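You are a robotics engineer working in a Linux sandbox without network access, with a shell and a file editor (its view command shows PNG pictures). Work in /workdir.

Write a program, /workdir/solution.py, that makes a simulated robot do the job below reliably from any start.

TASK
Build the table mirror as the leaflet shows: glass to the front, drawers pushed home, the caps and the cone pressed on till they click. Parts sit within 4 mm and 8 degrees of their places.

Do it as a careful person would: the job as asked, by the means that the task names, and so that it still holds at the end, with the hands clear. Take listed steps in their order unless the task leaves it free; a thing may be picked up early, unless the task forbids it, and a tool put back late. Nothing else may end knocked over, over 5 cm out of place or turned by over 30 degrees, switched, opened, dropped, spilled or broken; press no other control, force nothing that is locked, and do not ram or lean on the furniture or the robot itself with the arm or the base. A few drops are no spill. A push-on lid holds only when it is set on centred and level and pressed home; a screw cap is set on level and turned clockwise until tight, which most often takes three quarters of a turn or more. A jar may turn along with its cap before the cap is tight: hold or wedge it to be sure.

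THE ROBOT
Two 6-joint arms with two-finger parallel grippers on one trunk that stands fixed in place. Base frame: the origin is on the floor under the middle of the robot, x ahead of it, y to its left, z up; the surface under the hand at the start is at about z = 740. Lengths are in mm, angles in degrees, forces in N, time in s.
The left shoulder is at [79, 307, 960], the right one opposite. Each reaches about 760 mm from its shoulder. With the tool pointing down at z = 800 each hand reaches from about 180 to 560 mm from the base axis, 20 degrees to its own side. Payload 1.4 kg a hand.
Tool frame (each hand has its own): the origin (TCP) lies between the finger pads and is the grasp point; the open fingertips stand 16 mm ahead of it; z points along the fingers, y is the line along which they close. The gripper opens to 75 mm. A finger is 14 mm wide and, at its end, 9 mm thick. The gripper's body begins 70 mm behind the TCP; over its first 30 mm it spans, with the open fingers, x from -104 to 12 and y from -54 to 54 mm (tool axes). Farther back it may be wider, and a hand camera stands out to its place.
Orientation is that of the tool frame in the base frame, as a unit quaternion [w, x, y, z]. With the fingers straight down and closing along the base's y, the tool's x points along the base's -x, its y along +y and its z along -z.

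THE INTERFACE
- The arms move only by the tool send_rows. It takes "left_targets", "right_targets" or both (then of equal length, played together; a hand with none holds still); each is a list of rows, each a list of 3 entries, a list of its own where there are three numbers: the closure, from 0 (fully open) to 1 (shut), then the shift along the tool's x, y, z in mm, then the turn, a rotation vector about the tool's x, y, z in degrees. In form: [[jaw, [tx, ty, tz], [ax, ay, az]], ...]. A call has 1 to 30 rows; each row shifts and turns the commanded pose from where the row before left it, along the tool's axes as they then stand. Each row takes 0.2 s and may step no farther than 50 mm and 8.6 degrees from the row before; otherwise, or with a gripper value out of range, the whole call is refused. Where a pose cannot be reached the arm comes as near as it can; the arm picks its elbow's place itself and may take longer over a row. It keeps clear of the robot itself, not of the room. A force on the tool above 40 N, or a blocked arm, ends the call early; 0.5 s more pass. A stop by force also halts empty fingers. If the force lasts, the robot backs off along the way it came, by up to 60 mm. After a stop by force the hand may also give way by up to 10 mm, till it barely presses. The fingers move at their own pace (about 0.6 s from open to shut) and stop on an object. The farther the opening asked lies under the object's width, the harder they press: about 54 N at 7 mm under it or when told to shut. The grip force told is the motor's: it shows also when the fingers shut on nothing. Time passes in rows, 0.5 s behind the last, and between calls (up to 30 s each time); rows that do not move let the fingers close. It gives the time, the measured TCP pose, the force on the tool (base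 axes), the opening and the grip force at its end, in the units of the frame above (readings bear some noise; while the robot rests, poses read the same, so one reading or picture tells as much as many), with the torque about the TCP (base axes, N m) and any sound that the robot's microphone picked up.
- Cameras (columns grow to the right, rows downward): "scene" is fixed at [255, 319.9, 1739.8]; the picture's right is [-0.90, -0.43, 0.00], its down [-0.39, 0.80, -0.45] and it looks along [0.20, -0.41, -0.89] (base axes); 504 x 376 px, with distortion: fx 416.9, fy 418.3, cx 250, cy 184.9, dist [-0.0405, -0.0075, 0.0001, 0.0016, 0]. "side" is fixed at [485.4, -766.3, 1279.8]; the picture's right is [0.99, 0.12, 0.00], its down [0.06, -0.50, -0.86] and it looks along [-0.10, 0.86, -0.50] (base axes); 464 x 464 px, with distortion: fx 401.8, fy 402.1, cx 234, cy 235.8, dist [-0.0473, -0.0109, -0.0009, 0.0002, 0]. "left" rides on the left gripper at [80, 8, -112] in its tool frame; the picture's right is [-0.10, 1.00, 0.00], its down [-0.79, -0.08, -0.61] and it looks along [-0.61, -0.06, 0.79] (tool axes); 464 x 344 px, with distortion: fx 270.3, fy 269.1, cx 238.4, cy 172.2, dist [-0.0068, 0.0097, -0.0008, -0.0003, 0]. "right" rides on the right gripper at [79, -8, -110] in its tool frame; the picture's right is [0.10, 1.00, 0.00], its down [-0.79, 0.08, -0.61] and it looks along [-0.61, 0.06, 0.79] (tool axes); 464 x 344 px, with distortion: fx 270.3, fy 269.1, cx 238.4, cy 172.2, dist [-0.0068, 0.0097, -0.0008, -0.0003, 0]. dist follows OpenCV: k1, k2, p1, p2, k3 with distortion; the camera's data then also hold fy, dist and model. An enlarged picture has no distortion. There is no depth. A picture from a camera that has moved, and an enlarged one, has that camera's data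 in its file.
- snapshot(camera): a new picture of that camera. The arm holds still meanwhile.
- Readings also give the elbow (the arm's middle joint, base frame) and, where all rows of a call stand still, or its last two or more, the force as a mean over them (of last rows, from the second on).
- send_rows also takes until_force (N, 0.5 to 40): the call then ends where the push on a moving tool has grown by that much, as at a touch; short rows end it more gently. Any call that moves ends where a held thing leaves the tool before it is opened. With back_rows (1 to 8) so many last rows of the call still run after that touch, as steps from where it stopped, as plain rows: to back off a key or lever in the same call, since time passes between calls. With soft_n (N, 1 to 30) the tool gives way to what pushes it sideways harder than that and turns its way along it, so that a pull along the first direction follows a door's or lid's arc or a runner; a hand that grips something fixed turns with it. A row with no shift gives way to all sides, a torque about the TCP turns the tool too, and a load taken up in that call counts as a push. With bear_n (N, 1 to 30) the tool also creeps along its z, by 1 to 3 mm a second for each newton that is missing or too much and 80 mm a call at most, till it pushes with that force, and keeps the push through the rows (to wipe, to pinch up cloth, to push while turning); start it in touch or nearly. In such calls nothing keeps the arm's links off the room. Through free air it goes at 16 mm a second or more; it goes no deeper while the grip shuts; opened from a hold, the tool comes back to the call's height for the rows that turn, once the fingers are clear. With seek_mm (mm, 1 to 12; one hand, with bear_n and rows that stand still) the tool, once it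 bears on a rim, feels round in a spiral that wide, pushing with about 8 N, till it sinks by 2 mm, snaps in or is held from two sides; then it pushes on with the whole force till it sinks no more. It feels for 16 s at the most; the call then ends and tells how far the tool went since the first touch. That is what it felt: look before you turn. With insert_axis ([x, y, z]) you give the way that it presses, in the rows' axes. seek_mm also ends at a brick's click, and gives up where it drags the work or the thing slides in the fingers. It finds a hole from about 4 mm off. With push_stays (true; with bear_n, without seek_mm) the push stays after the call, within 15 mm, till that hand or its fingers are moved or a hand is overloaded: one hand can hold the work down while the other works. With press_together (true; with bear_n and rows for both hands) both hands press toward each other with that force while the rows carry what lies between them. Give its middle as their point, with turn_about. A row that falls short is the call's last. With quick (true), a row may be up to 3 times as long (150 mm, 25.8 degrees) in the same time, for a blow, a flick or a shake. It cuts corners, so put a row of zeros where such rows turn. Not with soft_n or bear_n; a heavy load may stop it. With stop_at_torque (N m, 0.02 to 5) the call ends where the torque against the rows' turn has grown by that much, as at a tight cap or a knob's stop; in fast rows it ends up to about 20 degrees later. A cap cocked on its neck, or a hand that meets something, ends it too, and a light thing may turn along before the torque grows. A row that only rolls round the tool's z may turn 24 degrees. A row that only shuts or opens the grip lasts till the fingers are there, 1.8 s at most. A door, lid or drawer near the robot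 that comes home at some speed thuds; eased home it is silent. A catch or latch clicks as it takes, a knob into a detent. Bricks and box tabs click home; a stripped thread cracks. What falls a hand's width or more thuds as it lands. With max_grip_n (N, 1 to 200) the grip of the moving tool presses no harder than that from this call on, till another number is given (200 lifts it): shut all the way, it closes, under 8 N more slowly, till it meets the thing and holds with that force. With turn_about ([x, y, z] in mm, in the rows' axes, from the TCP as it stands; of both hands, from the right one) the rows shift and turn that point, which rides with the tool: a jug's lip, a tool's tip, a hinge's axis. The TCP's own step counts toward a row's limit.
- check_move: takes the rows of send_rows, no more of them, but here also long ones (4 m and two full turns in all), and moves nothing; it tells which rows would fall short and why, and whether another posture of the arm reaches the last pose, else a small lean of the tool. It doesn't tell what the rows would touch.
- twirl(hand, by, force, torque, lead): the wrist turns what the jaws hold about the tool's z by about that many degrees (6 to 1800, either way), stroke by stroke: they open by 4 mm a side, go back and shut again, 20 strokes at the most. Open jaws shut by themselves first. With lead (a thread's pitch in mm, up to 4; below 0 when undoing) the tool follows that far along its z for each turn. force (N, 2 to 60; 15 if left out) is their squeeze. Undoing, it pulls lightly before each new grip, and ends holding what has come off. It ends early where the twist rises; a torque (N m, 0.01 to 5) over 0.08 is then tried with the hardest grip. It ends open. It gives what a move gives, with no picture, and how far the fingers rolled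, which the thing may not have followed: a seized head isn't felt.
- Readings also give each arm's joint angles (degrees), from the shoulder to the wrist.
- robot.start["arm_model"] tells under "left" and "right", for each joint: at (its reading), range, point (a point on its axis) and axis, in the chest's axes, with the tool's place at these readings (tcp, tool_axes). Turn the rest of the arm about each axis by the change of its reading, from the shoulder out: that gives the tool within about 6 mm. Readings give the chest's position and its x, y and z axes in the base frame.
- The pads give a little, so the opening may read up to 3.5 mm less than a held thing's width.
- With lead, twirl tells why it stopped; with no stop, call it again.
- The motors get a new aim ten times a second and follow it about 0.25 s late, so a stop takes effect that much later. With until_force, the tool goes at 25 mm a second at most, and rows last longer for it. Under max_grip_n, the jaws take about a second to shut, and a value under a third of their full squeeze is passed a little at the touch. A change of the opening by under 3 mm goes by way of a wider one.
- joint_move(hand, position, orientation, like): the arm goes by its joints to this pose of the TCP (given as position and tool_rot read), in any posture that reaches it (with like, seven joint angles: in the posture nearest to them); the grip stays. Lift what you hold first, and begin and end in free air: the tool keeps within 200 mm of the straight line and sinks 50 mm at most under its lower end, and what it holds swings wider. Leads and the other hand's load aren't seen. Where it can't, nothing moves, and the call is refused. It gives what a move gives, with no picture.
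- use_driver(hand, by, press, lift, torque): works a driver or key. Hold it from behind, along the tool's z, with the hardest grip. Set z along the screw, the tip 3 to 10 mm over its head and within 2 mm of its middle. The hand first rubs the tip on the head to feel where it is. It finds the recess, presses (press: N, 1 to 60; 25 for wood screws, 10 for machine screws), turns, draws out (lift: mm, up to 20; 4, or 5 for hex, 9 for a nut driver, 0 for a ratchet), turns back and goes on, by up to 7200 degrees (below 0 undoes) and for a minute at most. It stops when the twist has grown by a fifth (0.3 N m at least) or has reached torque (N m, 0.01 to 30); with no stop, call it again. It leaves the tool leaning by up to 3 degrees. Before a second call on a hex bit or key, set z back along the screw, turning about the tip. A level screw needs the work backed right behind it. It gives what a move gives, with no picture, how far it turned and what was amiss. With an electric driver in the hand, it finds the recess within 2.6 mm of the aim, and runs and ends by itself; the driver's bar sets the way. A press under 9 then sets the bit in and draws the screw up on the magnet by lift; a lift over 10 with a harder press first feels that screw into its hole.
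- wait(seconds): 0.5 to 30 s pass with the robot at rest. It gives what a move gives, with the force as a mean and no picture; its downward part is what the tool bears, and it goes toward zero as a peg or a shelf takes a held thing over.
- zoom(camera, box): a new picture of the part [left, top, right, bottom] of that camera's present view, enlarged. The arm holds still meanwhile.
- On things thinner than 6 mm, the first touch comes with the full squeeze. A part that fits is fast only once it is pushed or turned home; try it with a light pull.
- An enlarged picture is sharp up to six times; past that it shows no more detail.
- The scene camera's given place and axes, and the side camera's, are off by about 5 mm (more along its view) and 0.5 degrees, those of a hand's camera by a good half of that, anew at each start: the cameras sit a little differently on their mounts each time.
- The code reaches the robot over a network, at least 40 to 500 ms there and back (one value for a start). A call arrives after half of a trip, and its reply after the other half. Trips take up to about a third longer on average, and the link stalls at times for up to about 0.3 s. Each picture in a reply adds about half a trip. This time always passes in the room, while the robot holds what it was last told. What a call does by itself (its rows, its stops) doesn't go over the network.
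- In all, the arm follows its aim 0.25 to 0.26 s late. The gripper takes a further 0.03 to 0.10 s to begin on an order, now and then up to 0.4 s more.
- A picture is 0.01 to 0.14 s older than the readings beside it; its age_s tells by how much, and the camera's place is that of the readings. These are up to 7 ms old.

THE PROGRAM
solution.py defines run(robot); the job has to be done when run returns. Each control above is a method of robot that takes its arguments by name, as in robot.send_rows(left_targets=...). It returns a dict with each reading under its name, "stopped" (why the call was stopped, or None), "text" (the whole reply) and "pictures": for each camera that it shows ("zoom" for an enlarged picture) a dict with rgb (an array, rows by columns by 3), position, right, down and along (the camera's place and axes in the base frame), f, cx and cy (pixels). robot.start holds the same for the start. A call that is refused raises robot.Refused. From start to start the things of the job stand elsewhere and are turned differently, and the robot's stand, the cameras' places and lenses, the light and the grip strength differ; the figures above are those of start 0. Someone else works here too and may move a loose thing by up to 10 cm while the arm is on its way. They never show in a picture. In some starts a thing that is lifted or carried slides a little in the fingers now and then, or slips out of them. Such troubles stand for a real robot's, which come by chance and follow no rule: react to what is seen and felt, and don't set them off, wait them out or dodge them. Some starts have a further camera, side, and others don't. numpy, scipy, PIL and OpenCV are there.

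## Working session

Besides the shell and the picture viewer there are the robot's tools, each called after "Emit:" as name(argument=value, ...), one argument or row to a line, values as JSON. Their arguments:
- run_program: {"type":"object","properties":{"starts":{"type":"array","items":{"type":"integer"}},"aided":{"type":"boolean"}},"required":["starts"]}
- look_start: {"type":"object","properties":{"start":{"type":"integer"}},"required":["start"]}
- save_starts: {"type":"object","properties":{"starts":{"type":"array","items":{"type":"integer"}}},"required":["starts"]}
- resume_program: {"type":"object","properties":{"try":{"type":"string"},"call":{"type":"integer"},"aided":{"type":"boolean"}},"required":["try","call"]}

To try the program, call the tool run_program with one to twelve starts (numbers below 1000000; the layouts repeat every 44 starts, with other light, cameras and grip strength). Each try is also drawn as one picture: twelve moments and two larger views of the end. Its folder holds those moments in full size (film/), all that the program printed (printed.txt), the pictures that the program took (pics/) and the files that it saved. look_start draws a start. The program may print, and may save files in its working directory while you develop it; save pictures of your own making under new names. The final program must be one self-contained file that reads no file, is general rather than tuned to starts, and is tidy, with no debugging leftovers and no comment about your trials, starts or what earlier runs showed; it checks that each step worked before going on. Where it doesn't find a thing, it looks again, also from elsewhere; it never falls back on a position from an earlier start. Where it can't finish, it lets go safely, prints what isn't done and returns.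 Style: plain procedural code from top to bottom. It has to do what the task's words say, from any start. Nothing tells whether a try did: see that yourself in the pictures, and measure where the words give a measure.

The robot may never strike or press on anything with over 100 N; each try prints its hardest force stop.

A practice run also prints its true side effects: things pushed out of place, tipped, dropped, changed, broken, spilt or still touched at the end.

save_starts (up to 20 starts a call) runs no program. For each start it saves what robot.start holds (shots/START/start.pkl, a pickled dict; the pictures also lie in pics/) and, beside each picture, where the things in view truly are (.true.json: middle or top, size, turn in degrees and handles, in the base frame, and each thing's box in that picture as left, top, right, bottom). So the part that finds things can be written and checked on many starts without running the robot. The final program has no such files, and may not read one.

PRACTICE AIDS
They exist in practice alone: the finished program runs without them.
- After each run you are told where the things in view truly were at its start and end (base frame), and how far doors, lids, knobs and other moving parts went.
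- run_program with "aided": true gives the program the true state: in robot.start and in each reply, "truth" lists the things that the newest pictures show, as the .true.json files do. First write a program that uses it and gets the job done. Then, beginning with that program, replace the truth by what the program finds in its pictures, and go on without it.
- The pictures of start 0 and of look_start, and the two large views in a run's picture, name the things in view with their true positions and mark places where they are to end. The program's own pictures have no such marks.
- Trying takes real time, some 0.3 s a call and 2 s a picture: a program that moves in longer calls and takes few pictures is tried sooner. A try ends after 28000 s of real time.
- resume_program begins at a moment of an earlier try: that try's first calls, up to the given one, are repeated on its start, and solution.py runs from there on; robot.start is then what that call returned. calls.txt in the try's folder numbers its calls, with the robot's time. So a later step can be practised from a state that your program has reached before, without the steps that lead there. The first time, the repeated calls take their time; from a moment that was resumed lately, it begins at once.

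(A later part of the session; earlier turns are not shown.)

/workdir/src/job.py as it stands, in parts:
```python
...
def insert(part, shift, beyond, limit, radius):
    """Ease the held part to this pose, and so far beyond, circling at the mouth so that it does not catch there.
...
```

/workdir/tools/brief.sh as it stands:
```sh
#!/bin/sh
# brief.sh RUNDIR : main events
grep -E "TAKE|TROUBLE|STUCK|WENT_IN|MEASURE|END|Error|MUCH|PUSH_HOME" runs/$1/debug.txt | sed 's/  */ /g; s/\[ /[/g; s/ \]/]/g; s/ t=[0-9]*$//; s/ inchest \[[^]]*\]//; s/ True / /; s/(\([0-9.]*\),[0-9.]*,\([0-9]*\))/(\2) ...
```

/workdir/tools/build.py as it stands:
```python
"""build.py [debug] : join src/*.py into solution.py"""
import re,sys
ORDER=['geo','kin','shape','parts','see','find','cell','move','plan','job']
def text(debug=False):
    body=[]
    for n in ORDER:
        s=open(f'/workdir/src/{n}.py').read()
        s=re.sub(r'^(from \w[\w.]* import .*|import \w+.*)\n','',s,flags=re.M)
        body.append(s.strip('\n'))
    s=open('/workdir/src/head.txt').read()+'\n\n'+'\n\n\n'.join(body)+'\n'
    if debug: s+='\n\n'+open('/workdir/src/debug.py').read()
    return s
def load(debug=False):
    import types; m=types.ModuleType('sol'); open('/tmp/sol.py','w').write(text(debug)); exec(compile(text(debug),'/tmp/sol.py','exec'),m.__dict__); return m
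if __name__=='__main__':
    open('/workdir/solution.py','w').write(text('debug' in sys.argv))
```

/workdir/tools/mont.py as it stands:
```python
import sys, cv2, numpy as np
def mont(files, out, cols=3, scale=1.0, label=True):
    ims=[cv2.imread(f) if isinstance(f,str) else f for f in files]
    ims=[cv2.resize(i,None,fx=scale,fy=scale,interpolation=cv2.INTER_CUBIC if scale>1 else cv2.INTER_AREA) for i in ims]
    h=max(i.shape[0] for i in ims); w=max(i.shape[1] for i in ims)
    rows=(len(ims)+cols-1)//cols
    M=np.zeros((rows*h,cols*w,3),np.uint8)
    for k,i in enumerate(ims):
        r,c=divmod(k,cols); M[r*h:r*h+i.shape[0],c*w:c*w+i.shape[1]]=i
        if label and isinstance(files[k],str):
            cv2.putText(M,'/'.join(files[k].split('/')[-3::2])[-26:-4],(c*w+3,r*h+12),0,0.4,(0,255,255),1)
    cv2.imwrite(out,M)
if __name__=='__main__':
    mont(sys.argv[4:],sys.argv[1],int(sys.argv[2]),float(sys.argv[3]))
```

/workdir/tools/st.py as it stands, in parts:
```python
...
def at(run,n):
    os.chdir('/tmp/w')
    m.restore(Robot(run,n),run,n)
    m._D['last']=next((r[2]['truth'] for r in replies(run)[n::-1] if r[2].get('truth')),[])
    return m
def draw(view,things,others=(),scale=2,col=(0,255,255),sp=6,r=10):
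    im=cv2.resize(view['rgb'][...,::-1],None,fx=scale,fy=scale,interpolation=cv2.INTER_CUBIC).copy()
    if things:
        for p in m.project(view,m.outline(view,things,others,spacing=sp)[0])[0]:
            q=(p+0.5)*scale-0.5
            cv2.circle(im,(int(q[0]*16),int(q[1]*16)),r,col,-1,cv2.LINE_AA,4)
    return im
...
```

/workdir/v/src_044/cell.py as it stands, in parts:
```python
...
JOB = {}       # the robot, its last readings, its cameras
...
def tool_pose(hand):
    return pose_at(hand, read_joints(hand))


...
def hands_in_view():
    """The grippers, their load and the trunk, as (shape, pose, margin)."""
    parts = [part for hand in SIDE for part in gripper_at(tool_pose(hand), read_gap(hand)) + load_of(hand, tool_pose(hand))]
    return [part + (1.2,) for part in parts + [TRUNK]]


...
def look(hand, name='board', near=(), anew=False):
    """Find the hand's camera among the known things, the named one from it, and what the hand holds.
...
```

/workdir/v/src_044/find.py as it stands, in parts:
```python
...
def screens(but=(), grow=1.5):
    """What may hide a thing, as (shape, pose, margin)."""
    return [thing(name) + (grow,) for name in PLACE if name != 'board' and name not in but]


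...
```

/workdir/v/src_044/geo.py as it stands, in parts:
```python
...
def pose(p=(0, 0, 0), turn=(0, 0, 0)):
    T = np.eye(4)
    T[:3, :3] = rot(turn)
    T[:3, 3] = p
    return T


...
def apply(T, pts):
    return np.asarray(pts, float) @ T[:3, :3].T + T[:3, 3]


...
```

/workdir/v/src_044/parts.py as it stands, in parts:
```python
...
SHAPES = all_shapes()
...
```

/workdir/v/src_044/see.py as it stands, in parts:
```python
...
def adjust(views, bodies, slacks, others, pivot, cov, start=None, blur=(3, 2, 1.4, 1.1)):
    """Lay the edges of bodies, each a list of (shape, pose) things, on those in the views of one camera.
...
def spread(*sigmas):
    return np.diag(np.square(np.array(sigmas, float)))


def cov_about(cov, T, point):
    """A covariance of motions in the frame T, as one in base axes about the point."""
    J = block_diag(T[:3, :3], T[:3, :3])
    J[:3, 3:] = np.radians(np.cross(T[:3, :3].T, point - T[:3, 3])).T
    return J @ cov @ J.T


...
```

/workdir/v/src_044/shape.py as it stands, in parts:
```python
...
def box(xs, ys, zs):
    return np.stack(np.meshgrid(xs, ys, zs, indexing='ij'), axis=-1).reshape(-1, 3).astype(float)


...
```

```bash
cd /workdir; ls runs/044_start191; sh tools/brief.sh 044_start191 | cut -c1-220 | grep -n -i -B8 -A8 "fork" | head -90
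```

```text
calls.txt
dbg
debug.txt
film
film.png
pics
printed.txt
replies.pkl
solution.py
states.pkl
17-[209] MEASURE green 0.69(55) off [-0.7 0.3 0.] r[-0. -0. -0.6]
18-[209] TAKE cone right pitch 12 w 23.8 cost 0.3
19-[236] WENT_IN cone ['snap']
20-[241] MEASURE cone 0.70(192) off [-0.4 -0.3 0.6] r[0.3 -1. 90.]
21-[241] TAKE dish left pitch 12 w 44.2 cost 0.0
22-[275] WENT_IN dish []
23-[280] MEASURE dish 0.68(388) off [-0.4 1. -0.4] r[-0.1 0.1 90.]
24-[280] TAKE post 1 right pitch 36 w 13.8 cost 0.6
25:[284] TROUBLE the post 1 has its fork the other way
26-[292] TAKE post 2 left pitch 36 w 13.8 cost 0.8
27-[316] WENT_IN post 2 []
28-[321] MEASURE post 2 0.87(258) off [-0.1 0.1 -0.3] r[-0.4 -0.1 -0.3]
29-[321] TAKE post 1 right pitch 24 w 13.8 cost 0.0
30-[325] post 1 moved MUCH [-5.1 0.3 0.2 1.7 0.2 1.3] r[0.2 -0. 134.5]
31-[336] held post 1 slid MUCH [-3. -0.1 1.8 -0. -2.2 -0.1] r[3. -1.2 179.4]
32-[353] WENT_IN post 1 []
33-[358] MEASURE post 1 0.55(281) off [-0.3 -0.2 -0.7] r[0.6 -0.2 -179.2]
34:[358] TROUBLE the post 1 has its fork the other way
35-[369] TAKE post 1 left pitch 24 w 13.8 cost 0.9
36-[395] WENT_IN post 1 []
37-[400] MEASURE post 1 0.81(290) off [0.1 -0.2 -1.5] r[-0.1 0.1 179.8]
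38-[400] TAKE mirror right pitch 30 w 9.8 cost 0.4
39-[406] mirror moved MUCH [-0.3 2.4 0.3 0.3 -0.2 -0.] r[-0.2 0.9 49.8]
40-[428] WENT_IN mirror []
41-[439] MEASURE mirror 0.64(470) off [-0.7 -0.8 0.5] r[-1.3 -0.1 -0.2]
42-[439] TAKE cap 2 right pitch 37 w 26.6 cost 1.0
```

```bash
cd /workdir; cat src/cell.py
```

```text
from find import *
from kin import *


# ---------------------------------------------------------------- the robot, and where its hands truly are

JOB = {}       # the robot, its last readings, its cameras
ARM = {}       # for each hand: its calibration, its camera's mount, the opening asked
HELD = {}      # the part in a hand: hand, name, pose in the tool's frame now and as taken, way of holding it
DONE = set()   # the parts that are known to sit as they should
ROOM_MIDDLE = pose((400, 0, FELT_Z))
DRIFT = 0.2    # degrees by which a joint's error wanders with the posture


class Trouble(Exception):
    """A step did not go as planned."""


SETBACKS = (Trouble, LookupError, ValueError)     # a fit or a plan may also come up empty


def command(control, **arguments):
    try:
        reply = getattr(JOB['robot'], control)(**arguments)
    except JOB['robot'].Refused as refusal:
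        raise Trouble(f'the robot refused: {refusal}')
    if 'left_position' in reply:
        JOB['now'] = reply
    JOB['heard'] += ' ' + str(reply.get('heard', ''))
    return reply


def read_pose(hand):
    w, x, y, z = JOB['now'][hand + '_tool_rot']
    T = shifted(np.eye(4), JOB['now'][hand + '_position'])
    T[:3, :3] = Rotation.from_quat([x, y, z, w]).as_matrix()
    return T


def read_joints(hand):
    return inverse(hand, read_pose(hand))


def read_gap(hand):
    return JOB['now'][hand + '_finger_gap']


def errors_of(x):
    """Joint, tool and base errors in a calibration vector."""
    return x[:6] + x[6:12], pose(x[12:15], x[15:18]), ROOM_MIDDLE @ pose(x[18:21], x[21:]) @ inv(ROOM_MIDDLE)


def pose_at(hand, q, x=None):
    """The tool's true pose at these joint readings."""
    joints, tool, base = errors_of(ARM[hand]['x'] if x is None else x)
    return base @ forward(hand, q + joints) @ tool


def joints_for(hand, T):
    """The joint readings that truly give this tool pose, or these."""
    joints, tool, base = errors_of(ARM[hand]['x'])
    return inverse(hand, inv(base) @ T @ inv(tool)) - joints


def tool_pose(hand):
    return pose_at(hand, read_joints(hand))


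def begin(robot):
    for store in (JOB, ARM, HELD, SEATED, DONE, PLACE, DOUBT, UNSURE, PHANTOMS):
        store.clear()
    JOB.update(robot=robot, now=robot.start, casts={}, fix={}, first={}, drops={}, heard='', troubles=0, tight=[])
    command('wait', seconds=0.5)
    for hand in SIDE:
        view = take_view(hand)
        ARM[hand] = {'x': np.zeros(24), 'q': read_joints(hand), 'gap': 75.0,
                     'mount': inv(read_pose(hand)) @ view['told'], 'lens': {'K': view['K'], 'size': view['size']},
                     'P': spread(*[2.5] * 6, *[DRIFT] * 6, 2, 2, 3, 0.4, 0.4, 0.4, 9, 9, 5, 0.4, 0.4, 0.6)}


def hand_doubt(hand, pivot):
    """How the tool moves, about the pivot, with each number of the calibration; this ages with the posture."""
    arm, q = ARM[hand], read_joints(hand)
    fade = np.ones(24)
    fade[6:12] = np.exp(-0.02 - np.abs(q - arm['q']).max() / 25)
    arm['x'], arm['q'] = arm['x'] * fade, q
    arm['P'] = arm['P'] * np.outer(fade, fade) + np.diag(DRIFT ** 2 * (1 - fade ** 2))
    back = inv(pose_at(hand, q))
    return np.array([as_vector(pose_at(hand, q, arm['x'] + 0.1 * d) @ back, pivot) / 0.1 for d in np.eye(24)]).T


def learn(hand, H, error, cov):
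    """Take in a measured error of the tool's pose, with the covariance that is left of it."""
    arm = ARM[hand]
    before = H @ arm['P'] @ H.T
    gain = arm['P'] @ H.T @ np.linalg.inv(before)
    arm['x'] = arm['x'] + gain @ error
    arm['P'] = arm['P'] - gain @ (before - cov) @ gain.T


# ---------------------------------------------------------------- looking

def camera_pose(camera, told):
    return tool_pose(camera) @ ARM[camera]['mount'] if camera in ARM else JOB['fix'].get(camera, np.eye(4)) @ told


def take_view(camera, box=None):
    if box is None:
        view = make_view(command('snapshot', camera=camera)['pictures'][camera])
    else:
        view = make_view(command('zoom', camera=camera, box=[int(round(b)) for b in box])['pictures']['zoom'])
    view['cam'] = camera_pose(camera, view['told'])
    view.update(cast=np.median(JOB['casts'].get(camera, [(0, 0)]), axis=0).tolist(), shaded=camera in ARM)
    return view


def sight_of(hand, T):
    """The view, without a picture, that the hand's camera has with the tool at T."""
    return dict(ARM[hand]['lens'], cam=T @ ARM[hand]['mount'])


def zoom_on(hand, pts):
    """An enlarged view that holds the points."""
    wide = sight_of(hand, tool_pose(hand))
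    uv = np.clip(project(wide, pts)[0], 0, wide['size'])
    size = wide['size'] * np.clip((np.ptp(uv, axis=0) / wide['size']).max() * 1.2, 1 / 3.5, 1)
    corner = np.clip((uv.min(axis=0) + uv.max(axis=0) - size) / 2, 0, wide['size'] - size)
    return take_view(hand, np.r_[corner, corner + size])


def load_of(hand, T):
    """What the hand at pose T carries, as a list of (shape, pose)."""
    if HELD.get('hand') != hand:
        return []
    return moved(T @ HELD['T'], [(shape_of(HELD['name']), np.eye(4))] + riders_of(HELD['name']))


def held_pose():
    return tool_pose(HELD['hand']) @ HELD['T']


def hands_in_view():
    """The grippers, their load and the trunk, as (shape, pose, margin)."""
    parts = [part for hand in SIDE for part in gripper_at(tool_pose(hand), read_gap(hand)) + load_of(hand, tool_pose(hand))]
    return [part + (1.2,) for part in parts + [TRUNK]]


def match_room(views, name, slack, others, pivot, cov, start, move=np.eye(4)):
    """Lay all known things on the views, from first guesses of their shared motion and of the named one's own."""
    names = [other for other in PLACE if other != name and other not in SEATED]
    riders = [rider for rider in unsteady() if rider in PLACE]
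    groups = [firm_body(other) for other in [name] + names] + [[thing(rider)] for rider in riders]
    slacks = [slack] + [DOUBT[other] for other in names] + [spread(3, 3, 1.5, 1.5, 1.5, 1.5)] * len(riders)
    moves = [start, move] + [np.eye(4)] * len(names) + [move if name == 'chest' else np.eye(4)] * len(riders)
    fit = adjust(views, groups, slacks, others, pivot, cov, moves)
    return dict(fit, matched=fit['share'] @ fit['amount'])


def check_glass(view, others):
    """Turn the mirror's pose about if the view shows its painted back where the glass should be."""
    T = PLACE['mirror']
    pts = apply(T, along_y(np.vstack([circle(r, -5) for r in (20, 40)])))
    pts = pts[in_picture(view, project(view, pts)[0])]
    u, v = project(view, pts[unhidden(view, pts, [], others + screens(['mirror']))])[0].round().astype(int).T
    if len(u) > 20 and unit((T - view['cam'])[:3, 3]) @ T[:3, 1] > 0.4 and colour_map(view, 'rose')[v, u].mean() > 0.75:
        PLACE['mirror'] = T @ ABOUT
        unseat('mirror')
        raise Trouble('the mirror faces the other way')


def check_knob(view, name, others):
    """Turn a drawer's pose about if the view shows its knob at the other end."""
    poses = [PLACE[name], PLACE[name] @ pose((0, DRAWER_LENGTH, 0)) @ ABOUT]
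    fits = [locate([view], [(shape_of(name), T)], others + screens([name]), leeway(name, 2, 1.5), 600) for T in poses]
    own, about = (fit['amount'] * (fit['score'] - 0.3) for fit in fits)
    if about > 1.2 * own + 5:
        PLACE[name] = fits[1]['move'] @ poses[1]
        raise Trouble(f'the {name} faces the other way')


def check_fork(name, T):
    """Turn the pose T of a post if the last look's views show its fork at the other end, or its slot the other way."""
    poses = [T @ end @ pose(turn=(0, 0, yaw)) for end in (np.eye(4), pose((0, 0, POST_HEIGHT), (0, 180, 0))) for yaw in (0, 90)]
    others, cov = hands_in_view() + screens([name], -0.3), cov_about(spread(0.3, 0.3, 1, 0.2, 0.2, 1), T, T[:3, 3])
    fits = [adjust(JOB['views'], [[(SHAPES['fork'], at)]], [cov], others, T[:3, 3], EXACT, blur=(2, 1.1)) for at in poses]
    merits = [fit['amount'][0] * (fit['share'][0] - 0.4) for fit in fits]
    if max(merits) > max(1, merits[0] + 3):
        PLACE[name] = poses[np.argmax(merits)]
        unseat(name)
        raise Trouble(f'the {name} has its fork the other way')


def look(hand, name='board', near=(), anew=False):
    """Find the hand's camera among the known things, the named one from it, and what the hand holds.

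    near gives points worth an enlarged view; anew says that the thing may have been pushed about.
    Tells whether the thing is 'found', 'hidden' or 'gone', or whether the view is 'unclear'.
    """
    pivot = apply(tool_pose(hand), (-20, 0, -100))
    H = hand_doubt(hand, pivot)
    cov, slack = H @ ARM[hand]['P'] @ H.T, DOUBT[name] + anew * leeway(name, 1.5, 1)
    T, views, others = tool_pose(hand), [take_view(hand)], hands_in_view()
    views[0]['mask'] = covered(views[0], [other[:2] for other in others[:-1]], 3)
    if hand not in JOB['casts']:
        views[0]['cast'] = cast_seen(views[0], others + screens(grow=10))
    starts = search(views[0], [thing(n) for n in PLACE], others, pivot, 1.5 * cov, 4000, keep=2)
    fit = max((match_room(views, name, slack, others, pivot, cov, M) for _, M in starts), key=lambda f: f['matched'], default=None)
    verdict = 'found' if fit and fit['matched'] > max(40, 0.35 * fit['amount'].sum()) else 'unclear'
    shared, move = fit['moves'][:2] if verdict == 'found' else (np.eye(4), np.eye(4))
    if verdict == 'found' and anew:
        body = moved(shared, [thing(n) for n in body_of(name)])
        around = others + [(shape, shared @ at, grow) for shape, at, grow in screens(body_of(name))]
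        seen = locate(views, body, around, slack + leeway(name, 5, 3.5))
        if seen['score'] > FOUND and seen['amount'] > 8 and (seen['share'] > 0.52 or name == 'chest'):
            move = inv(shared) @ seen['move'] @ shared
            step = as_vector(move, middle_of(*thing(name)))
            slack = slack + np.outer(step, step)
        else:
            verdict = 'hidden' if outline(views[0], body, around)[2].sum() < 1.2 * shape_of(name)['radius'] / 4 else 'gone'
    if len(near) and verdict in ('found', 'hidden'):
        views.append(zoom_on(hand, apply(shared, near)))
    if verdict != 'unclear':
        fit = match_room(views, name, slack, others, pivot, cov, shared, move)
        shared = fit['moves'][0]
        learn(hand, H, as_vector(inv(shared), pivot), fit['covs'][0])
    if verdict == 'found' and name != 'board':
        settle_on(name, fit['moves'][1] @ PLACE[name], fit['covs'][1])
    JOB['views'] = [dict(view, cam=inv(shared) @ view['cam']) for view in views]
    if verdict == 'found':
        JOB['casts'].setdefault(hand, []).append(cast_seen(JOB['views'][0], hands_in_view() + screens()))
    if verdict == 'found' and 'mirror' in PLACE:
        check_glass(JOB['views'][0], others)
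    if verdict == 'found' and anew and name in DRAWERS and not lies_flat(name):
        check_knob(JOB['views'][0], name, others)
    if verdict == 'found' and anew and kind_of(name) == 'post':
        check_fork(name, PLACE[name])
    if HELD.get('hand') == hand:
        find_held(inv(shared) @ T)
    return verdict


def measure(name, seat, play):
    """Find a part round a seat on the chest in the last look's views, given its play there.

    Gives its pose in the chest's frame, its score, and whether enough of it is in view to tell.
    """
    part = (shape_of(name), PLACE['chest'] @ seat)
    others = hands_in_view() + screens([name], -0.3)
    cov = cov_about(play, PLACE['chest'] @ pose(middle_of(part[0], seat)), middle_of(*part))
    views = sorted(JOB['views'], key=lambda view: outline(view, [part], others)[2].sum())
    fit = locate(views, [part], others, cov, 1000, False)
    plain = outline(views[-1], [part], others)[2].sum() > 12
    return inv(PLACE['chest']) @ fit['move'] @ part[1], fit['score'], plain


def shift_held(T, fit):
    """Take in a fit of the held part; the mirror lies flat between the pads, which is surer than a view of its edge."""
    if fit['score'] > FOUND:
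        at = inv(T) @ fit['move'] @ T @ HELD['T']
        if HELD['name'] == 'mirror':
            at = pose(turn=np.degrees(np.cross(at[:3, 1], (0, np.sign(at[1, 1]), 0)))) @ at
            at[1, 3] = 0
        HELD.update(T=at, way=dict(HELD['way'], G=inv(at)))


def find_held(T):
    """Measure in the last look's views how the held part lies in the fingers of the tool at T; it may have slid there."""
    part = load_of(HELD['hand'], T)
    others = [finger + (1.0,) for finger in gripper_at(T, read_gap(HELD['hand'])) + [TRUNK]] + screens()
    middle, aslant = middle_of(*part[0]), 6 if kind_of(HELD['name']) in ROUND else 0.6
    usual, slid = (cov_about(c, T, middle) for c in (spread(1, 0.7, 1, 0.6, 1.5, 0.6), spread(5, 0.7, 5, aslant, 9, 0.6)))
    fit, wider = (locate(JOB['views'], part, others, cov, tries, False) for cov, tries in ((usual, 600), (slid, 3000)))
    shift_held(T, wider if wider['share'] > fit['share'] + 0.08 and wider['score'] > fit['score'] else fit)


def look_across(hand, near):
    """The holding hand's camera cannot tell well how far off things are: measure its load from this other hand."""
    view, T = zoom_on(hand, near), tool_pose(HELD['hand'])
    load = load_of(HELD['hand'], T)
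    others = hands_in_view() + screens([name for name in body_of('chest') if name not in unsteady()])
    chest = locate([view], firm_body('chest'), others, spread(2.5, 2.5, 1.5, 0.3, 0.3, 0.8), 1500, False)
    if chest['score'] > FOUND:
        view['cam'] = inv(chest['move']) @ view['cam']
        ray = np.r_[3 * unit(near.mean(axis=0) - apply(T, ARM[HELD['hand']]['mount'][:3, 3])), 0, 0, 0]
        others = [finger + (2.0,) for finger in gripper_at(T, read_gap(HELD['hand']))] + screens()
        shift_held(T, locate([view], load, others, spread(0.8, 0.8, 0.8, 1, 1, 1) + np.outer(ray, ray), 1000, False))


def tune_mount(hand, cov):
    """Correct the camera's mount by where it sees the fingers; gives the covariance that is left."""
    wide, T = take_view(hand), tool_pose(hand)
    parts = gripper_at(T, read_gap(hand))
    tips = apply(T, box((-20, 8), (-read_gap(hand) / 2 - 8, read_gap(hand) / 2 + 8), (-25, 15)))
    if cov is None:
        cov = cov_about(spread(3.5, 3.5, 3.5, 0.25, 0.25, 0.25), wide['cam'], middle_of(*parts[0]))
    fit = locate([zoom_on(hand, tips), wide], parts[:2], [parts[2] + (2.0,)], cov, 2500, False)
    if fit['share'] < 0.6:
        return cov
    ARM[hand]['mount'] = inv(T) @ inv(fit['move']) @ wide['cam']
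    return 2 * fit['cov']


def fix_camera(camera, wide, view):
    """Correct a fixed camera's place by the known things; the first one, which finds the board, also by the trunk."""
    first, eye, cov = not JOB['fix'], view['cam'][:3, 3], spread(6, 6, 9, 0.5, 0.5, 0.5)
    slack, others = DOUBT.get('board', spread(10, 10, 0.05, 0.02, 0.02, 2)), [TRUNK + (15,)]
    starts = [M for _, M in search(view, [thing(name) for name in PLACE], others, eye, cov)] or [np.eye(4)]
    fit = max((match_room([view], 'board', slack, others, eye, cov, M) for M in starts), key=lambda f: f['matched'])
    fix = inv(fit['moves'][0])
    back = inv(find_ledge(dict(wide, cam=fix @ wide['cam']))) if first else np.eye(4)
    JOB['fix'][camera], view['cam'] = back @ fix, back @ fix @ view['cam']
    PLACE['board'], DOUBT['board'] = back @ fit['moves'][1] @ PLACE['board'], spread(0.7, 0.7, 0.1, 0.03, 0.03, 0.1)


def overview(camera):
    """A fixed camera's sharp view of the board and the table round it."""
    wide = take_view(camera)
    if 'board' not in PLACE:
        PLACE['board'], wide['cast'] = find_board(wide)
        if PLACE['board'] is None:
            del PLACE['board']
            return None
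    ground = apply(PLACE['board'], box(np.linspace(-370, 370, 20), np.linspace(-200, 280, 13), (0,)))
    above = apply(PLACE['board'], box((-300, 300), (-150, 150), (130,)))
    uv = project(wide, ground)[0]
    uv = uv[in_picture(wide, uv)]
    size = wide['size'] * min(1, 1.15 * wide['K'][0, 0] / project(wide, PLACE['board'][:3, 3])[1])
    counts = np.ceil((np.ptp(uv, axis=0) - 4) / (size - 4)).astype(int)
    tiles = [wide]
    for x, y, _ in box(*(np.linspace(a, b, n) for a, b, n in zip(uv.min(axis=0), uv.max(axis=0) - size, counts)), (0,)):
        corner = np.clip((x, y), 0, wide['size'] - size)
        if ((uv > corner + 6) & (uv < corner + size - 6)).all(axis=1).any():
            tiles.append(take_view(camera, np.r_[corner, corner + size]))
    view = dict(joined(tiles, np.vstack([ground, above]), 1.2), cast=wide['cast'])
    view['cast'] = cast_seen(view, [TRUNK + (15,)] + screens())
    JOB['casts'][camera] = [view['cast']]
    if camera not in JOB['fix']:
        fix_camera(camera, wide, view)
    return dict(view, changes=changes(view, JOB['first'].setdefault(camera, view)))


def take_stock(view, names):
    """See that the named things are where they were, and search the view for the others, which may have fallen."""
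    for name in [name for name in names if name in PLACE]:
        group = body_of(name)
        fit = locate([view], [thing(n) for n in group], screens(group), DOUBT[name] + leeway(name, 3, 2))
        if fit['score'] > FOUND:
            settle_on(name, fit['move'] @ PLACE[name], fit['cov'])
        elif name != 'stand':
            forget(name)
    for name in [name for name in names if name not in PLACE]:
        fallen = kind_of(name) in FALLEN and (name in DOUBT or JOB['troubles'] > 0)
        fall = JOB['drops'].get(name)
        rays = blobs(view, name, 8 if kind_of(name) in ROUND else 3 + 2 * fallen, fall, 160 + 50 * JOB['troubles'])
        seek([view], name, rays + [(fall, UP)] * (fall is not None), fallen)
        if name not in PLACE and kind_of(name) == 'cap' and fallen:
            tops = [apply(PLACE[top], box(range(-75, 76, 15), range(-45, 46, 15), (0,))) for top in TOPS if top in PLACE]
            seek([view], name, [(spot, UP) for top in tops for spot in top], False)
        if fallen:
            UNSURE.add(name)
```

```bash
cd /workdir; grep -n -A32 "TAKE post 1 right pitch 36" runs/044_start191/debug.txt | cut -c1-260 | head -70; grep -n "fork" src/debug.py
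```

```text
430:[280] TAKE post 1 right pitch 36 w 13.8 cost 0.6 t=614
431-[281]   l 18 d[-331.8  -20.1  169.6]  p[153.5 365.8 997.6] F[-0.3 -0.1 -1.2] gap 54.6 
432-[282]   r 6 d[  60.6  -40.  -118. ]  p[ 456.1 -190.9  861.6] F[-1.7 -0.3  0.1] gap 34.1 
433-[284] TROUBLE the post 1 has its fork the other way
434-[284] RECOVER t=623
435-[285]   r 0 d0 {'seconds': 1.0} p[ 456.4 -190.8  861.8] F[-1.4  0.1 -0.1] gap 34.1 
436-[286]   r 10 d[-0.4 -0.2 90.1]  p[ 457.  -190.2  949.5] F[ 0.2  0.  -0.4] gap 34.1 
437-[286] SURVEY t=627
438-[287]   r 27 d[-198.5  156.4  130.2]  p[ 151.2 -364.7  996.2] F[ 0.5 -0.6  0.7] gap 34.1 
439-[292] STOCK missing [] chest est [422.4  56.1 785. ] y-138.7 t0.0
440-[292] NEXT_STEP t=636
441-[292] SET_CHEST t=636
442-[292] NEXT_STEP t=638
443-[292] BRING post 2 t=638
444-[292] TAKE post 2 left pitch 36 w 13.8 cost 0.8 t=638
445-[293]   l 23 d[ 147.4 -499.1 -134.1]  p[420.4 -84.3 857.6] F[-1.7  2.3 -1. ] gap 33.8 
446-[295] LOOK l post 2 found fix [ 1.8  1.1 -0.5] m 1100/1461 0.77(0.82,0.91,96)
447-[295]    post 2 moved [ 0.5  0.6  0.5 -0.2  0.4  0.2] inchest [ 78.9 127.4   4. ] r[-0.2  0.  49.7]
448-[296]   l 6 d[ 23.9  -1.3 -29.8] {'until_force': 18} p[443.4 -85.1 829.3] F[-0.3  0.7  0.5] gap 33.8 
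449-[297] LOOK l post 2 found fix [-1.2 -1.2 -0.6] m 600/869
450-[297]    post 2 moved [-0.1  0.4 -0.1 -0.   0.3  0. ] inchest [ 79.  126.9   4. ] r[-0.4 -0.1 49.7]
451-[298]   l 2 d[ 5.9  0.8 -6.9]  p[449.8 -84.  821.7] F[-1.   1.5  0.8] gap 33.8 
452-[299]   l 1 d[0. 0. 0.] {'max_grip_n': 40} p[450.2 -84.7 821.4] F[ 0.1 -0.8  0.1] gap 13.7 
453-[300]   l 5 d[-0.7  1.  28.1]  p[449.6 -83.2 847.3] F[-1.   1.1 -0.8] gap 13.6 
454-[300] APPROACH t=656
455-[301]   l 10 d[120.  131.4  98.6]  p[499.6  92.4 947.4] F[-0.9  0.4 -1.8] gap 13.6 
456-[302]   r 19 d[-59.8 268.2  32. ]  p[ 322.2 -108.5 1005.6] F[-1.4 -1.5 -0.8] gap 75.0 
457-[303] LOOK r chest found fix [-0.6 -1.3 -0.2] m 385/528 0.59(0.73,0.72,232)
458-[303]    chest moved [-0.7 -0.5  0.   0.   0.   0.3] est [421.7  55.6 785. ] y-138.3 t0.0
459-[304] LOOK l chest found fix [0.1 1.  0.7] m 299/422 0.90(0.92,0.97,72) 0.91(0.93,0.97,71)
460-[304]    chest moved [-0.2  0.6  0.   0.   0.  -0.2] est [421.5  56.2 785. ] y-138.5 t0.0
461-[304]    held post 2 slid [-0.2 -0.1  0.1 -0.1 -0.1  0.1] inchest [-75.   27.4 133.5] r[ 0.3 -0.   0.5]
462-[305]   l 2 d[ -1.   -0.4 -46.2]  p[498.2  90.9 903.3] F[-1.7  0.9 -0.3] gap 13.6 
```

```bash
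cd /workdir; ls runs/044_start191/dbg | tr '\n' ' ' | cut -c1-1500; ls runs/044_start191/pics | grep -E "^(28[2-4]|32[3-5]|35[6-8])" ; cat tools/st.py; sed -n 1,149p src/parts.py
```

```text
0011s.jpg 0015.jpg 0019.jpg 0021.jpg 0026.jpg 0030.jpg 0032.jpg 0036.jpg 0038.jpg 0043.jpg 0046.jpg 0052.jpg 0055.jpg 0057.jpg 0063.jpg 0064.jpg 0066.jpg 0068.jpg 0069.jpg 0071.jpg 0073.jpg 0074.jpg 0076.jpg 0078.jpg 0079.jpg 0081.jpg 0083.jpg 0084.jpg 0093.jpg 0096.jpg 0106.jpg 0109.jpg 0111.jpg 0118.jpg 0119.jpg 0121.jpg 0123.jpg 0124.jpg 0126.jpg 0128.jpg 0129.jpg 0132.jpg 0134.jpg 0135.jpg 0137.jpg 0139.jpg 0140.jpg 0142.jpg 0144.jpg 0145.jpg 0154.jpg 0157.jpg 0166.jpg 0169.jpg 0171.jpg 0177.jpg 0178.jpg 0180.jpg 0182.jpg 0183.jpg 0185.jpg 0187.jpg 0188.jpg 0197.jpg 0200.jpg 0209.jpg 0214.jpg 0216.jpg 0223.jpg 0224.jpg 0226.jpg 0228.jpg 0229.jpg 0231.jpg 0233.jpg 0234.jpg 0241.jpg 0245.jpg 0247.jpg 0253.jpg 0254.jpg 0256.jpg 0258.jpg 0259.jpg 0261.jpg 0263.jpg 0264.jpg 0266.jpg 0268.jpg 0269.jpg 0271.jpg 0273.jpg 0274.jpg 0280.jpg 0292s.jpg 0295.jpg 0297.jpg 0303.jpg 0304.jpg 0306.jpg 0308.jpg 0309.jpg 0311.jpg 0313.jpg 0314.jpg 0321.jpg 0325.jpg 0327.jpg 0335.jpg 0336.jpg 0338.jpg 0340.jpg 0341.jpg 0343.jpg 0345.jpg 0346.jpg 0348.jpg 0350.jpg 0351.jpg 0358.jpg 0369s.jpg 0372.jpg 0374.jpg 0382.jpg 0383.jpg 0385.jpg 0387.jpg 0388.jpg 0390.jpg 0392.jpg 0393.jpg 0400.jpg 0406.jpg 0408.jpg 0414.jpg 0415.jpg 0417.jpg 0419.jpg 0420.jpg 0422.jpg 0424.jpg 0425.jpg 0429.jpg 0431.jpg 0432.jpg 0439.jpg 0442.jpg 0450s.jpg 0454.jpg 0457.jpg 0457e.jpg 0461.jpg 0463.jpg 0469.jpg 0470.jpg 0472.jpg 0474.jpg 0475.jpg 0477.jpg 0479.jpg 0480.jpg 0487.jpg 0491.jpg 0493.jpg 0499.jpg 0500.jpg 0
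283_left.json
283_left.png
323_zoom.json
323_zoom.png
"""at(run, n): module with the state of a run after call n, whose robot replays the recorded replies"""
import sys,os,pickle; sys.path.insert(0,'/workdir/tools')
os.environ['REPLAY']='1'
import build, numpy as np, cv2
from mont import mont
_R={}
def replies(run):
    if run not in _R:
        out=[]
        with open(f'/workdir/runs/{run}/replies.pkl','rb') as f:
            out.append((None,None,pickle.load(f)))
            try:
                while True: out.append(pickle.load(f))
            except EOFError: pass
        _R[run]=out
    return _R[run]
class Robot:
    class Refused(Exception): pass
    def __init__(s,run,n):
        s.R=replies(run); s.n=n
        s.start=next(r[2] for r in s.R[n::-1] if 'left_position' in r[2])
    def __getattr__(s,control):
        def f(**kw):
            s.n+=1; c,k,r=s.R[s.n]
            assert c==control,(s.n,c,control)
            return dict(r,pictures={c:dict(p,rgb=cv2.imdecode(p['rgb'],1)) for c,p in r.get('pictures',{}).items()})
        return f
os.makedirs('/tmp/w',exist_ok=True)
m=build.load(True)
m._say=lambda *a:print(*a)
def at(run,n):
    os.chdir('/tmp/w')
    m.restore(Robot(run,n),run,n)
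    m._D['last']=next((r[2]['truth'] for r in replies(run)[n::-1] if r[2].get('truth')),[])
    return m
def draw(view,things,others=(),scale=2,col=(0,255,255),sp=6,r=10):
    im=cv2.resize(view['rgb'][...,::-1],None,fx=scale,fy=scale,interpolation=cv2.INTER_CUBIC).copy()
    if things:
        for p in m.project(view,m.outline(view,things,others,spacing=sp)[0])[0]:
            q=(p+0.5)*scale-0.5
            cv2.circle(im,(int(q[0]*16),int(q[1]*16)),r,col,-1,cv2.LINE_AA,4)
    return im
def show(hand,scale=2,sp=7,r=14,out='/workdir/v/a.png',which=None,extra=()):
    T=m.tool_pose(hand)
    th=[m.thing(n) for n in m.PLACE]+m.load_of(hand,T)+list(extra); ot=[p+(1.0,) for p in m.gripper_at(T,m.read_gap(hand))]
    vs=m.JOB['views'] if which is None else [m.JOB['views'][which]]
    ims=[draw(v,th,ot,scale,sp=sp,r=r) for v in vs]
    h=min(len(i) for i in ims)
    cv2.imwrite(out,np.hstack([i[:h] for i in ims]))
from shape import *


# ---------------------------------------------------------------- the parts and the gripper
# Each part's origin is the middle of its foot (a drawer's: of its front's foot; the mirror's: its centre),
# with x to the right and y to the back as seen from its front.

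TABLE_Z, FELT_Z = 740.0, 748.0
UP, FRONT = np.array([0, 0, 1.0]), np.array([0, -1.0, 0])
CHEST_TOP, BAY_FLOOR, BAY_PITCH, BAY_SUNK = 52.3, 12.1, 64.0, 4.0
SOCKETS, RING, PEG = [(-74.1, 26.5), (74.1, 26.5)], (-40.1, -18.8), (50.1, -21.7)
POST_HEIGHT, FORK_DEPTH, TAB_HALF, CAP_DEPTH, DRAWER_LENGTH = 107.0, 32.0, 10.4, 9.0, 90.0
DRAWERS = {'green drawer': -BAY_PITCH, 'pink drawer': 0.0, 'purple drawer': BAY_PITCH}


def square(at, half, zs):
    return box((at[0] - half, at[0] + half), (at[1] - half, at[1] + half), zs)


def chest_shape():
    solids = [(box((-98, 98), (-50, 50), (9, CHEST_TOP)), 'white'),
              (turned([(3.8, CHEST_TOP), (3.8, CHEST_TOP + 7.2)], PEG, 12), 'white')]
    solids += [(square(at, 11.2, (CHEST_TOP, 74.2)), 'gold') for at in SOCKETS]
    lines = [(quad((x - 30.15, x + 30.15), (-50,), (11.9, 49.6)), FRONT) for x in DRAWERS.values()]
    lines += [(square(at, 8.5, (74.2,))[[0, 1, 3, 2]], UP) for at in SOCKETS]
    outward = circle(1, 0, n=32)
    for radius, facing in ((25.2, outward), (22.9, -outward)):
        lines += [(circle(radius, CHEST_TOP + 4, RING, 32), UP), (circle(radius, CHEST_TOP, RING, 32), facing)]
    return dict(make_shape(solids, lines), feet=9.0)


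def drawer_shape(colour):
    tray = np.vstack([box((-28.9, 28.9), (3, 87), (0, 31.2)), box((-28, 28), (DRAWER_LENGTH,), (2.5, 31.2))])
    return make_shape([(box((-29, 29), (0, 3), (0, 34)), colour), (tray, colour),
                       (along_y(turned([(6.5, -13), (6.5, -6.7)], n=16), 17), 'gold'),
                       (along_y(turned([(3.4, -6.7), (3.4, 0)], n=12), 17), 'gold')],
                      [(quad((-26, 26), (3.3, DRAWER_LENGTH - 3), (31.2,)), UP), (box((-29, 29), (0,), (3,)), FRONT)],
                      skin_step=4)


def post_shape():
    fork = POST_HEIGHT - FORK_DEPTH
    tines = [np.vstack([box((-6.9, 6.9), (s * 3.1, s * 6.9), (fork, POST_HEIGHT - 3)),
                        box((-6.9, 6.9), (s * 5.7, s * 6.9), (POST_HEIGHT,))]) for s in (-1, 1)]
    return make_shape([(p, 'gold') for p in [square((0, 0), 6.9, (0, fork))] + tines], step=1.0, skin_step=3)


def fork_shape():
    """A post with only those edges that tell its ends and its sides apart: the slot, and the seams at the tines' feet."""
    fork = POST_HEIGHT - FORK_DEPTH
    lines = [(box((-5.5, 5.5), (s * 6.9,), (fork,)), s * -FRONT) for s in (-1, 1)]
    lines += [(quad((s * 6.9,), (-3.1, 3.1), (fork, POST_HEIGHT - 3))[[k, k - 1]], (s, 0, 0)) for s in (-1, 1) for k in (0, 1, 3)]
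    shape = make_shape([(square((0, 0), 6.9, (0, POST_HEIGHT)), 'gold')], lines, step=0.5)
    return edges_where(shape, (shape['n1'] == shape['n2']).all(axis=1))


def mirror_shape():
    tabs = [(box((s * 55, s * 80.5), (-2.35, 2.35), (-TAB_HALF, TAB_HALF)), 'rose') for s in (-1, 1)]
    shape = make_shape([(along_y(turned([(56.6, -4.9), (56.6, 4.9)], n=48)), 'rose')] + tabs,
                       [(along_y(circle(51.1, -4.9, n=48)), FRONT)], skin_step=3)
    glass = (shape['skin'][:, 1] < -4.8) & (np.hypot(shape['skin'][:, 0], shape['skin'][:, 2]) < 52)
    shape['skin_colour'][glass] = ''
    return shape


def stand_shape():
    solids = [(box((-83.7, 83.7), (-62, 62), (0, 3.5)), 'white')]
    for s in (-1, 1):
        xs = (s * 74.2 - 7.8, s * 74.2 + 7.8)
        solids += [(square((s * 40, -45), 13, (3.5, 21.6)), 'wood'), (box(xs, (32.2, 57.8), (3.5, 52)), 'wood'),
                   (box(xs, (32.2, 40.9), (52, 66)), 'wood'), (box(xs, (49.1, 57.8), (52, 66)), 'wood')]
    return make_shape(solids, [(square((s * 40, -45), 9, (21.6,))[[0, 1, 3, 2]], UP) for s in (-1, 1)])


def finger_shape(side):
    """A finger whose pad lies in y = 0; only its outline is trusted."""
    rings = [box((a, b), (0, side * y), (z,)) for z, a, b, y in (
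        (14.6, -2.5, 5, 2.8), (12, -6.9, 7, 2.8), (-4, -19.5, 7.7, 4.4), (-24, -31.4, 8.6, 9.6), (-48, -48, 10, 18.9),
        (-68, -66, 11, 21))]
    heel = box((-102, 11), (0, side * 21), (-68, -52))
    shape = make_shape([(np.vstack(pair), 'black') for pair in zip(rings, rings[1:])] + [(heel, '')], step=1.0)
    shape['sharp'][:] = False
    return edges_beyond(shape, 2, -44)


def finger_hull(side):
    """The space that a finger keeps for itself: it touches things as if its hollow back were filled."""
    return make_shape([(np.vstack([box((-8, 7), (0, side * 8), (15,)), box((-100, 11), (0, side * 21), (-68, -57))]), '')],
                      step=4, skin_step=30)


def all_shapes():
    shapes = {name: drawer_shape(name.split()[0]) for name in DRAWERS}
    shapes.update(
        chest=chest_shape(), post=post_shape(), fork=fork_shape(), mirror=mirror_shape(), stand=stand_shape(),
        board=make_shape([(box((-296.8, 296.8), (-146.8, 146.8), (-0.1, 0)), 'felt')], step=3, skin_step=15),
        cap=make_shape([(turned([(13.2, 0), (13.4, 12), (11.4, 17.5), (8.3, 20.2), (2, 22)]), 'white')],
                       [(circle(10.6, 0), -UP)], 1, 2),
        cone=make_shape([(turned([(11.9, 0), (11.95, 8.8), (2.2, 49.2)]), 'yellow')], step=1, skin_step=2),
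        dish=make_shape([(turned([(22.05, 0.1), (22.05, 15.8)], n=32), 'blue')], [(circle(19, 15.8, n=32), UP)], 1, 3),
        palm=make_shape([(box((-104, 9), (-54, 54), (-100, -68)), ''), (square((-44, 0), 30, (-205, -100)), '')],
                        step=5, skin_step=30),
        bracket=make_shape([(box((-14, 85), (-14, 14), (-132, -120)), '')], step=5, skin_step=30),
        camera=make_shape([(square((0, 0), 13, (-26, 0)), '')], step=5),
        fingers=(finger_shape(1), finger_shape(-1)), hulls=(finger_hull(1), finger_hull(-1)),
        ledge=edges_beyond(make_shape([(box((0, 162.5), (-430, 430), (800, 860)), '')], step=4, skin_step=500), 0, 162),
        trunk=make_shape([(box((-150, 160), (-430, 430), (800, 860)), '')]
                         + [(turned([(48, 860), (48, 1010)], (60, y), 12), '') for y in (-300, 300)], step=200, skin_step=500))
    return shapes


SHAPES = all_shapes()


ROUND = ('dish', 'cone', 'cap')
SEATS = {'cone': [pose(PEG + (CHEST_TOP,))], 'dish': [pose(RING + (CHEST_TOP,))],
         'post': [pose(at + (CHEST_TOP,)) for at in SOCKETS],
         'mirror': [pose((0, SOCKETS[0][1], CHEST_TOP + POST_HEIGHT - FORK_DEPTH + TAB_HALF))],
         'cap': [pose(at + (CHEST_TOP + POST_HEIGHT - CAP_DEPTH,)) for at in SOCKETS],
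         **{name: [pose((x, BAY_SUNK - 50, BAY_FLOOR))] for name, x in DRAWERS.items()}}
ABOUT = pose(turn=(0, 0, 180))
STAND_SEATS = {'mirror': [pose((0, 45, 64))], 'post': [pose((x, -45, 3.5)) for x in (-40, 40)]}
TOPS = {'chest': CHEST_TOP, 'stand': 3.5}     # what a part may fall on
# colour, width and height of the patch that gives a thing away
PATCHES = {'chest': ('white', 100, 45), 'stand': ('white', 110, 4), 'drawer': (None, 60, 18), 'dish': ('blue', 40, 9),
           'cone': ('yellow', 22, 18), 'cap': ('white', 24, 13), 'post': ('gold', 50, 10), 'mirror': ('rose', 120, 10)}
# the turns from upright in which a part may lie after a fall
FALLEN = {'drawer': [(0, 90, 0), (0, -90, 0), (180, 0, 0), (-90, 0, 0)], 'dish': [(90, 0, 0), (180, 0, 0)],
          'cone': [(103.5, 0, 0)], 'cap': [(113, 0, 0), (140, 0, 0), (180, 0, 0)], 'mirror': [(90, 0, 0), (-90, 0, 0)],
          'post': [(90, 0, 0), (0, 90, 0), (70, 0, 0), (50, 0, 0), (30, 0, 0)]}


def kind_of(name):
    return name.rstrip(' 12').split()[-1]


def shape_of(name):
    return SHAPES[name.rstrip(' 12')]


def seats_of(name):
    """Where on the chest a part belongs."""
    return SEATS[name.rstrip(' 12')]


def gripper_at(T, gap, fingers='fingers'):
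    """The two fingers and the palm as (shape, pose)."""
    return [(SHAPES[fingers][0], T @ pose((0, gap / 2, 0))), (SHAPES[fingers][1], T @ pose((0, -gap / 2, 0))),
            (SHAPES['palm'], T)]
```

```bash
cd /workdir; cat > /tmp/f1.py <<'E'
import sys; sys.path.insert(0,'/workdir/tools')
from st import *
run='044_start191'
m=at(run,282)
orig=m.check_fork
def cf(name,T):
    poses=[T@end@m.pose(turn=(0,0,yaw)) for end in (np.eye(4),m.pose((0,0,m.POST_HEIGHT),(0,180,0))) for yaw in (0,90)]
    others,cov=m.hands_in_view()+m.screens([name],-0.3),m.cov_about(m.spread(0.3,0.3,1,0.2,0.2,1),T,T[:3,3])
    fits=[m.adjust(m.JOB['views'],[[(m.SHAPES['fork'],a)]],[cov],others,T[:3,3],m.EXACT,blur=(2,1.1)) for a in poses]
    for f in fits: print(f['amount'],f['share'],f['amount'][0]*(f['share'][0]-0.4))
    print(np.round(T,2))
    v=m.JOB['views'][-1]
    ims=[draw(v,[],[],1)]+[draw(v,[(m.SHAPES['fork'],poses[k])],others,1,sp=5,r=12) for k in (0,1)]
    cv2.imwrite('/workdir/v/a.png',np.hstack(ims))
m.check_fork=cf
name='post 1'
T=m.tool_pose('right')
print(m.look('right',name,m.apply(T@m.pose((0,0,45)),m.box((-25,25),(-35,35),(-15,15))),True))
E
OMP_NUM_THREADS=1 timeout 200 python3 /tmp/f1.py
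```

```text
[50.5] [0.7] 14.173197914096615
[51.5] [0.8] 18.615475680363094
[20.] [0.] -7.150016657877759
[24.] [0.3] -2.2691899294997375
[[  -0.1    1.    -0.   449.9]
 [  -1.    -0.1    0.  -174.6]
 [   0.     0.     1.   751.2]
 [   0.     0.     0.     1. ]]
LOOK r post 1 found fix [ 0.5  2.  -0.1] m 1115/1476 0.58(0.63,0.88,102)
   post 1 moved MUCH [ 0.4 -1.3  0.4  0.7 -1.7 -5.6] inchest [133.2 191.    3.2] r[ 1.2 -1.5 42.5]
found
```

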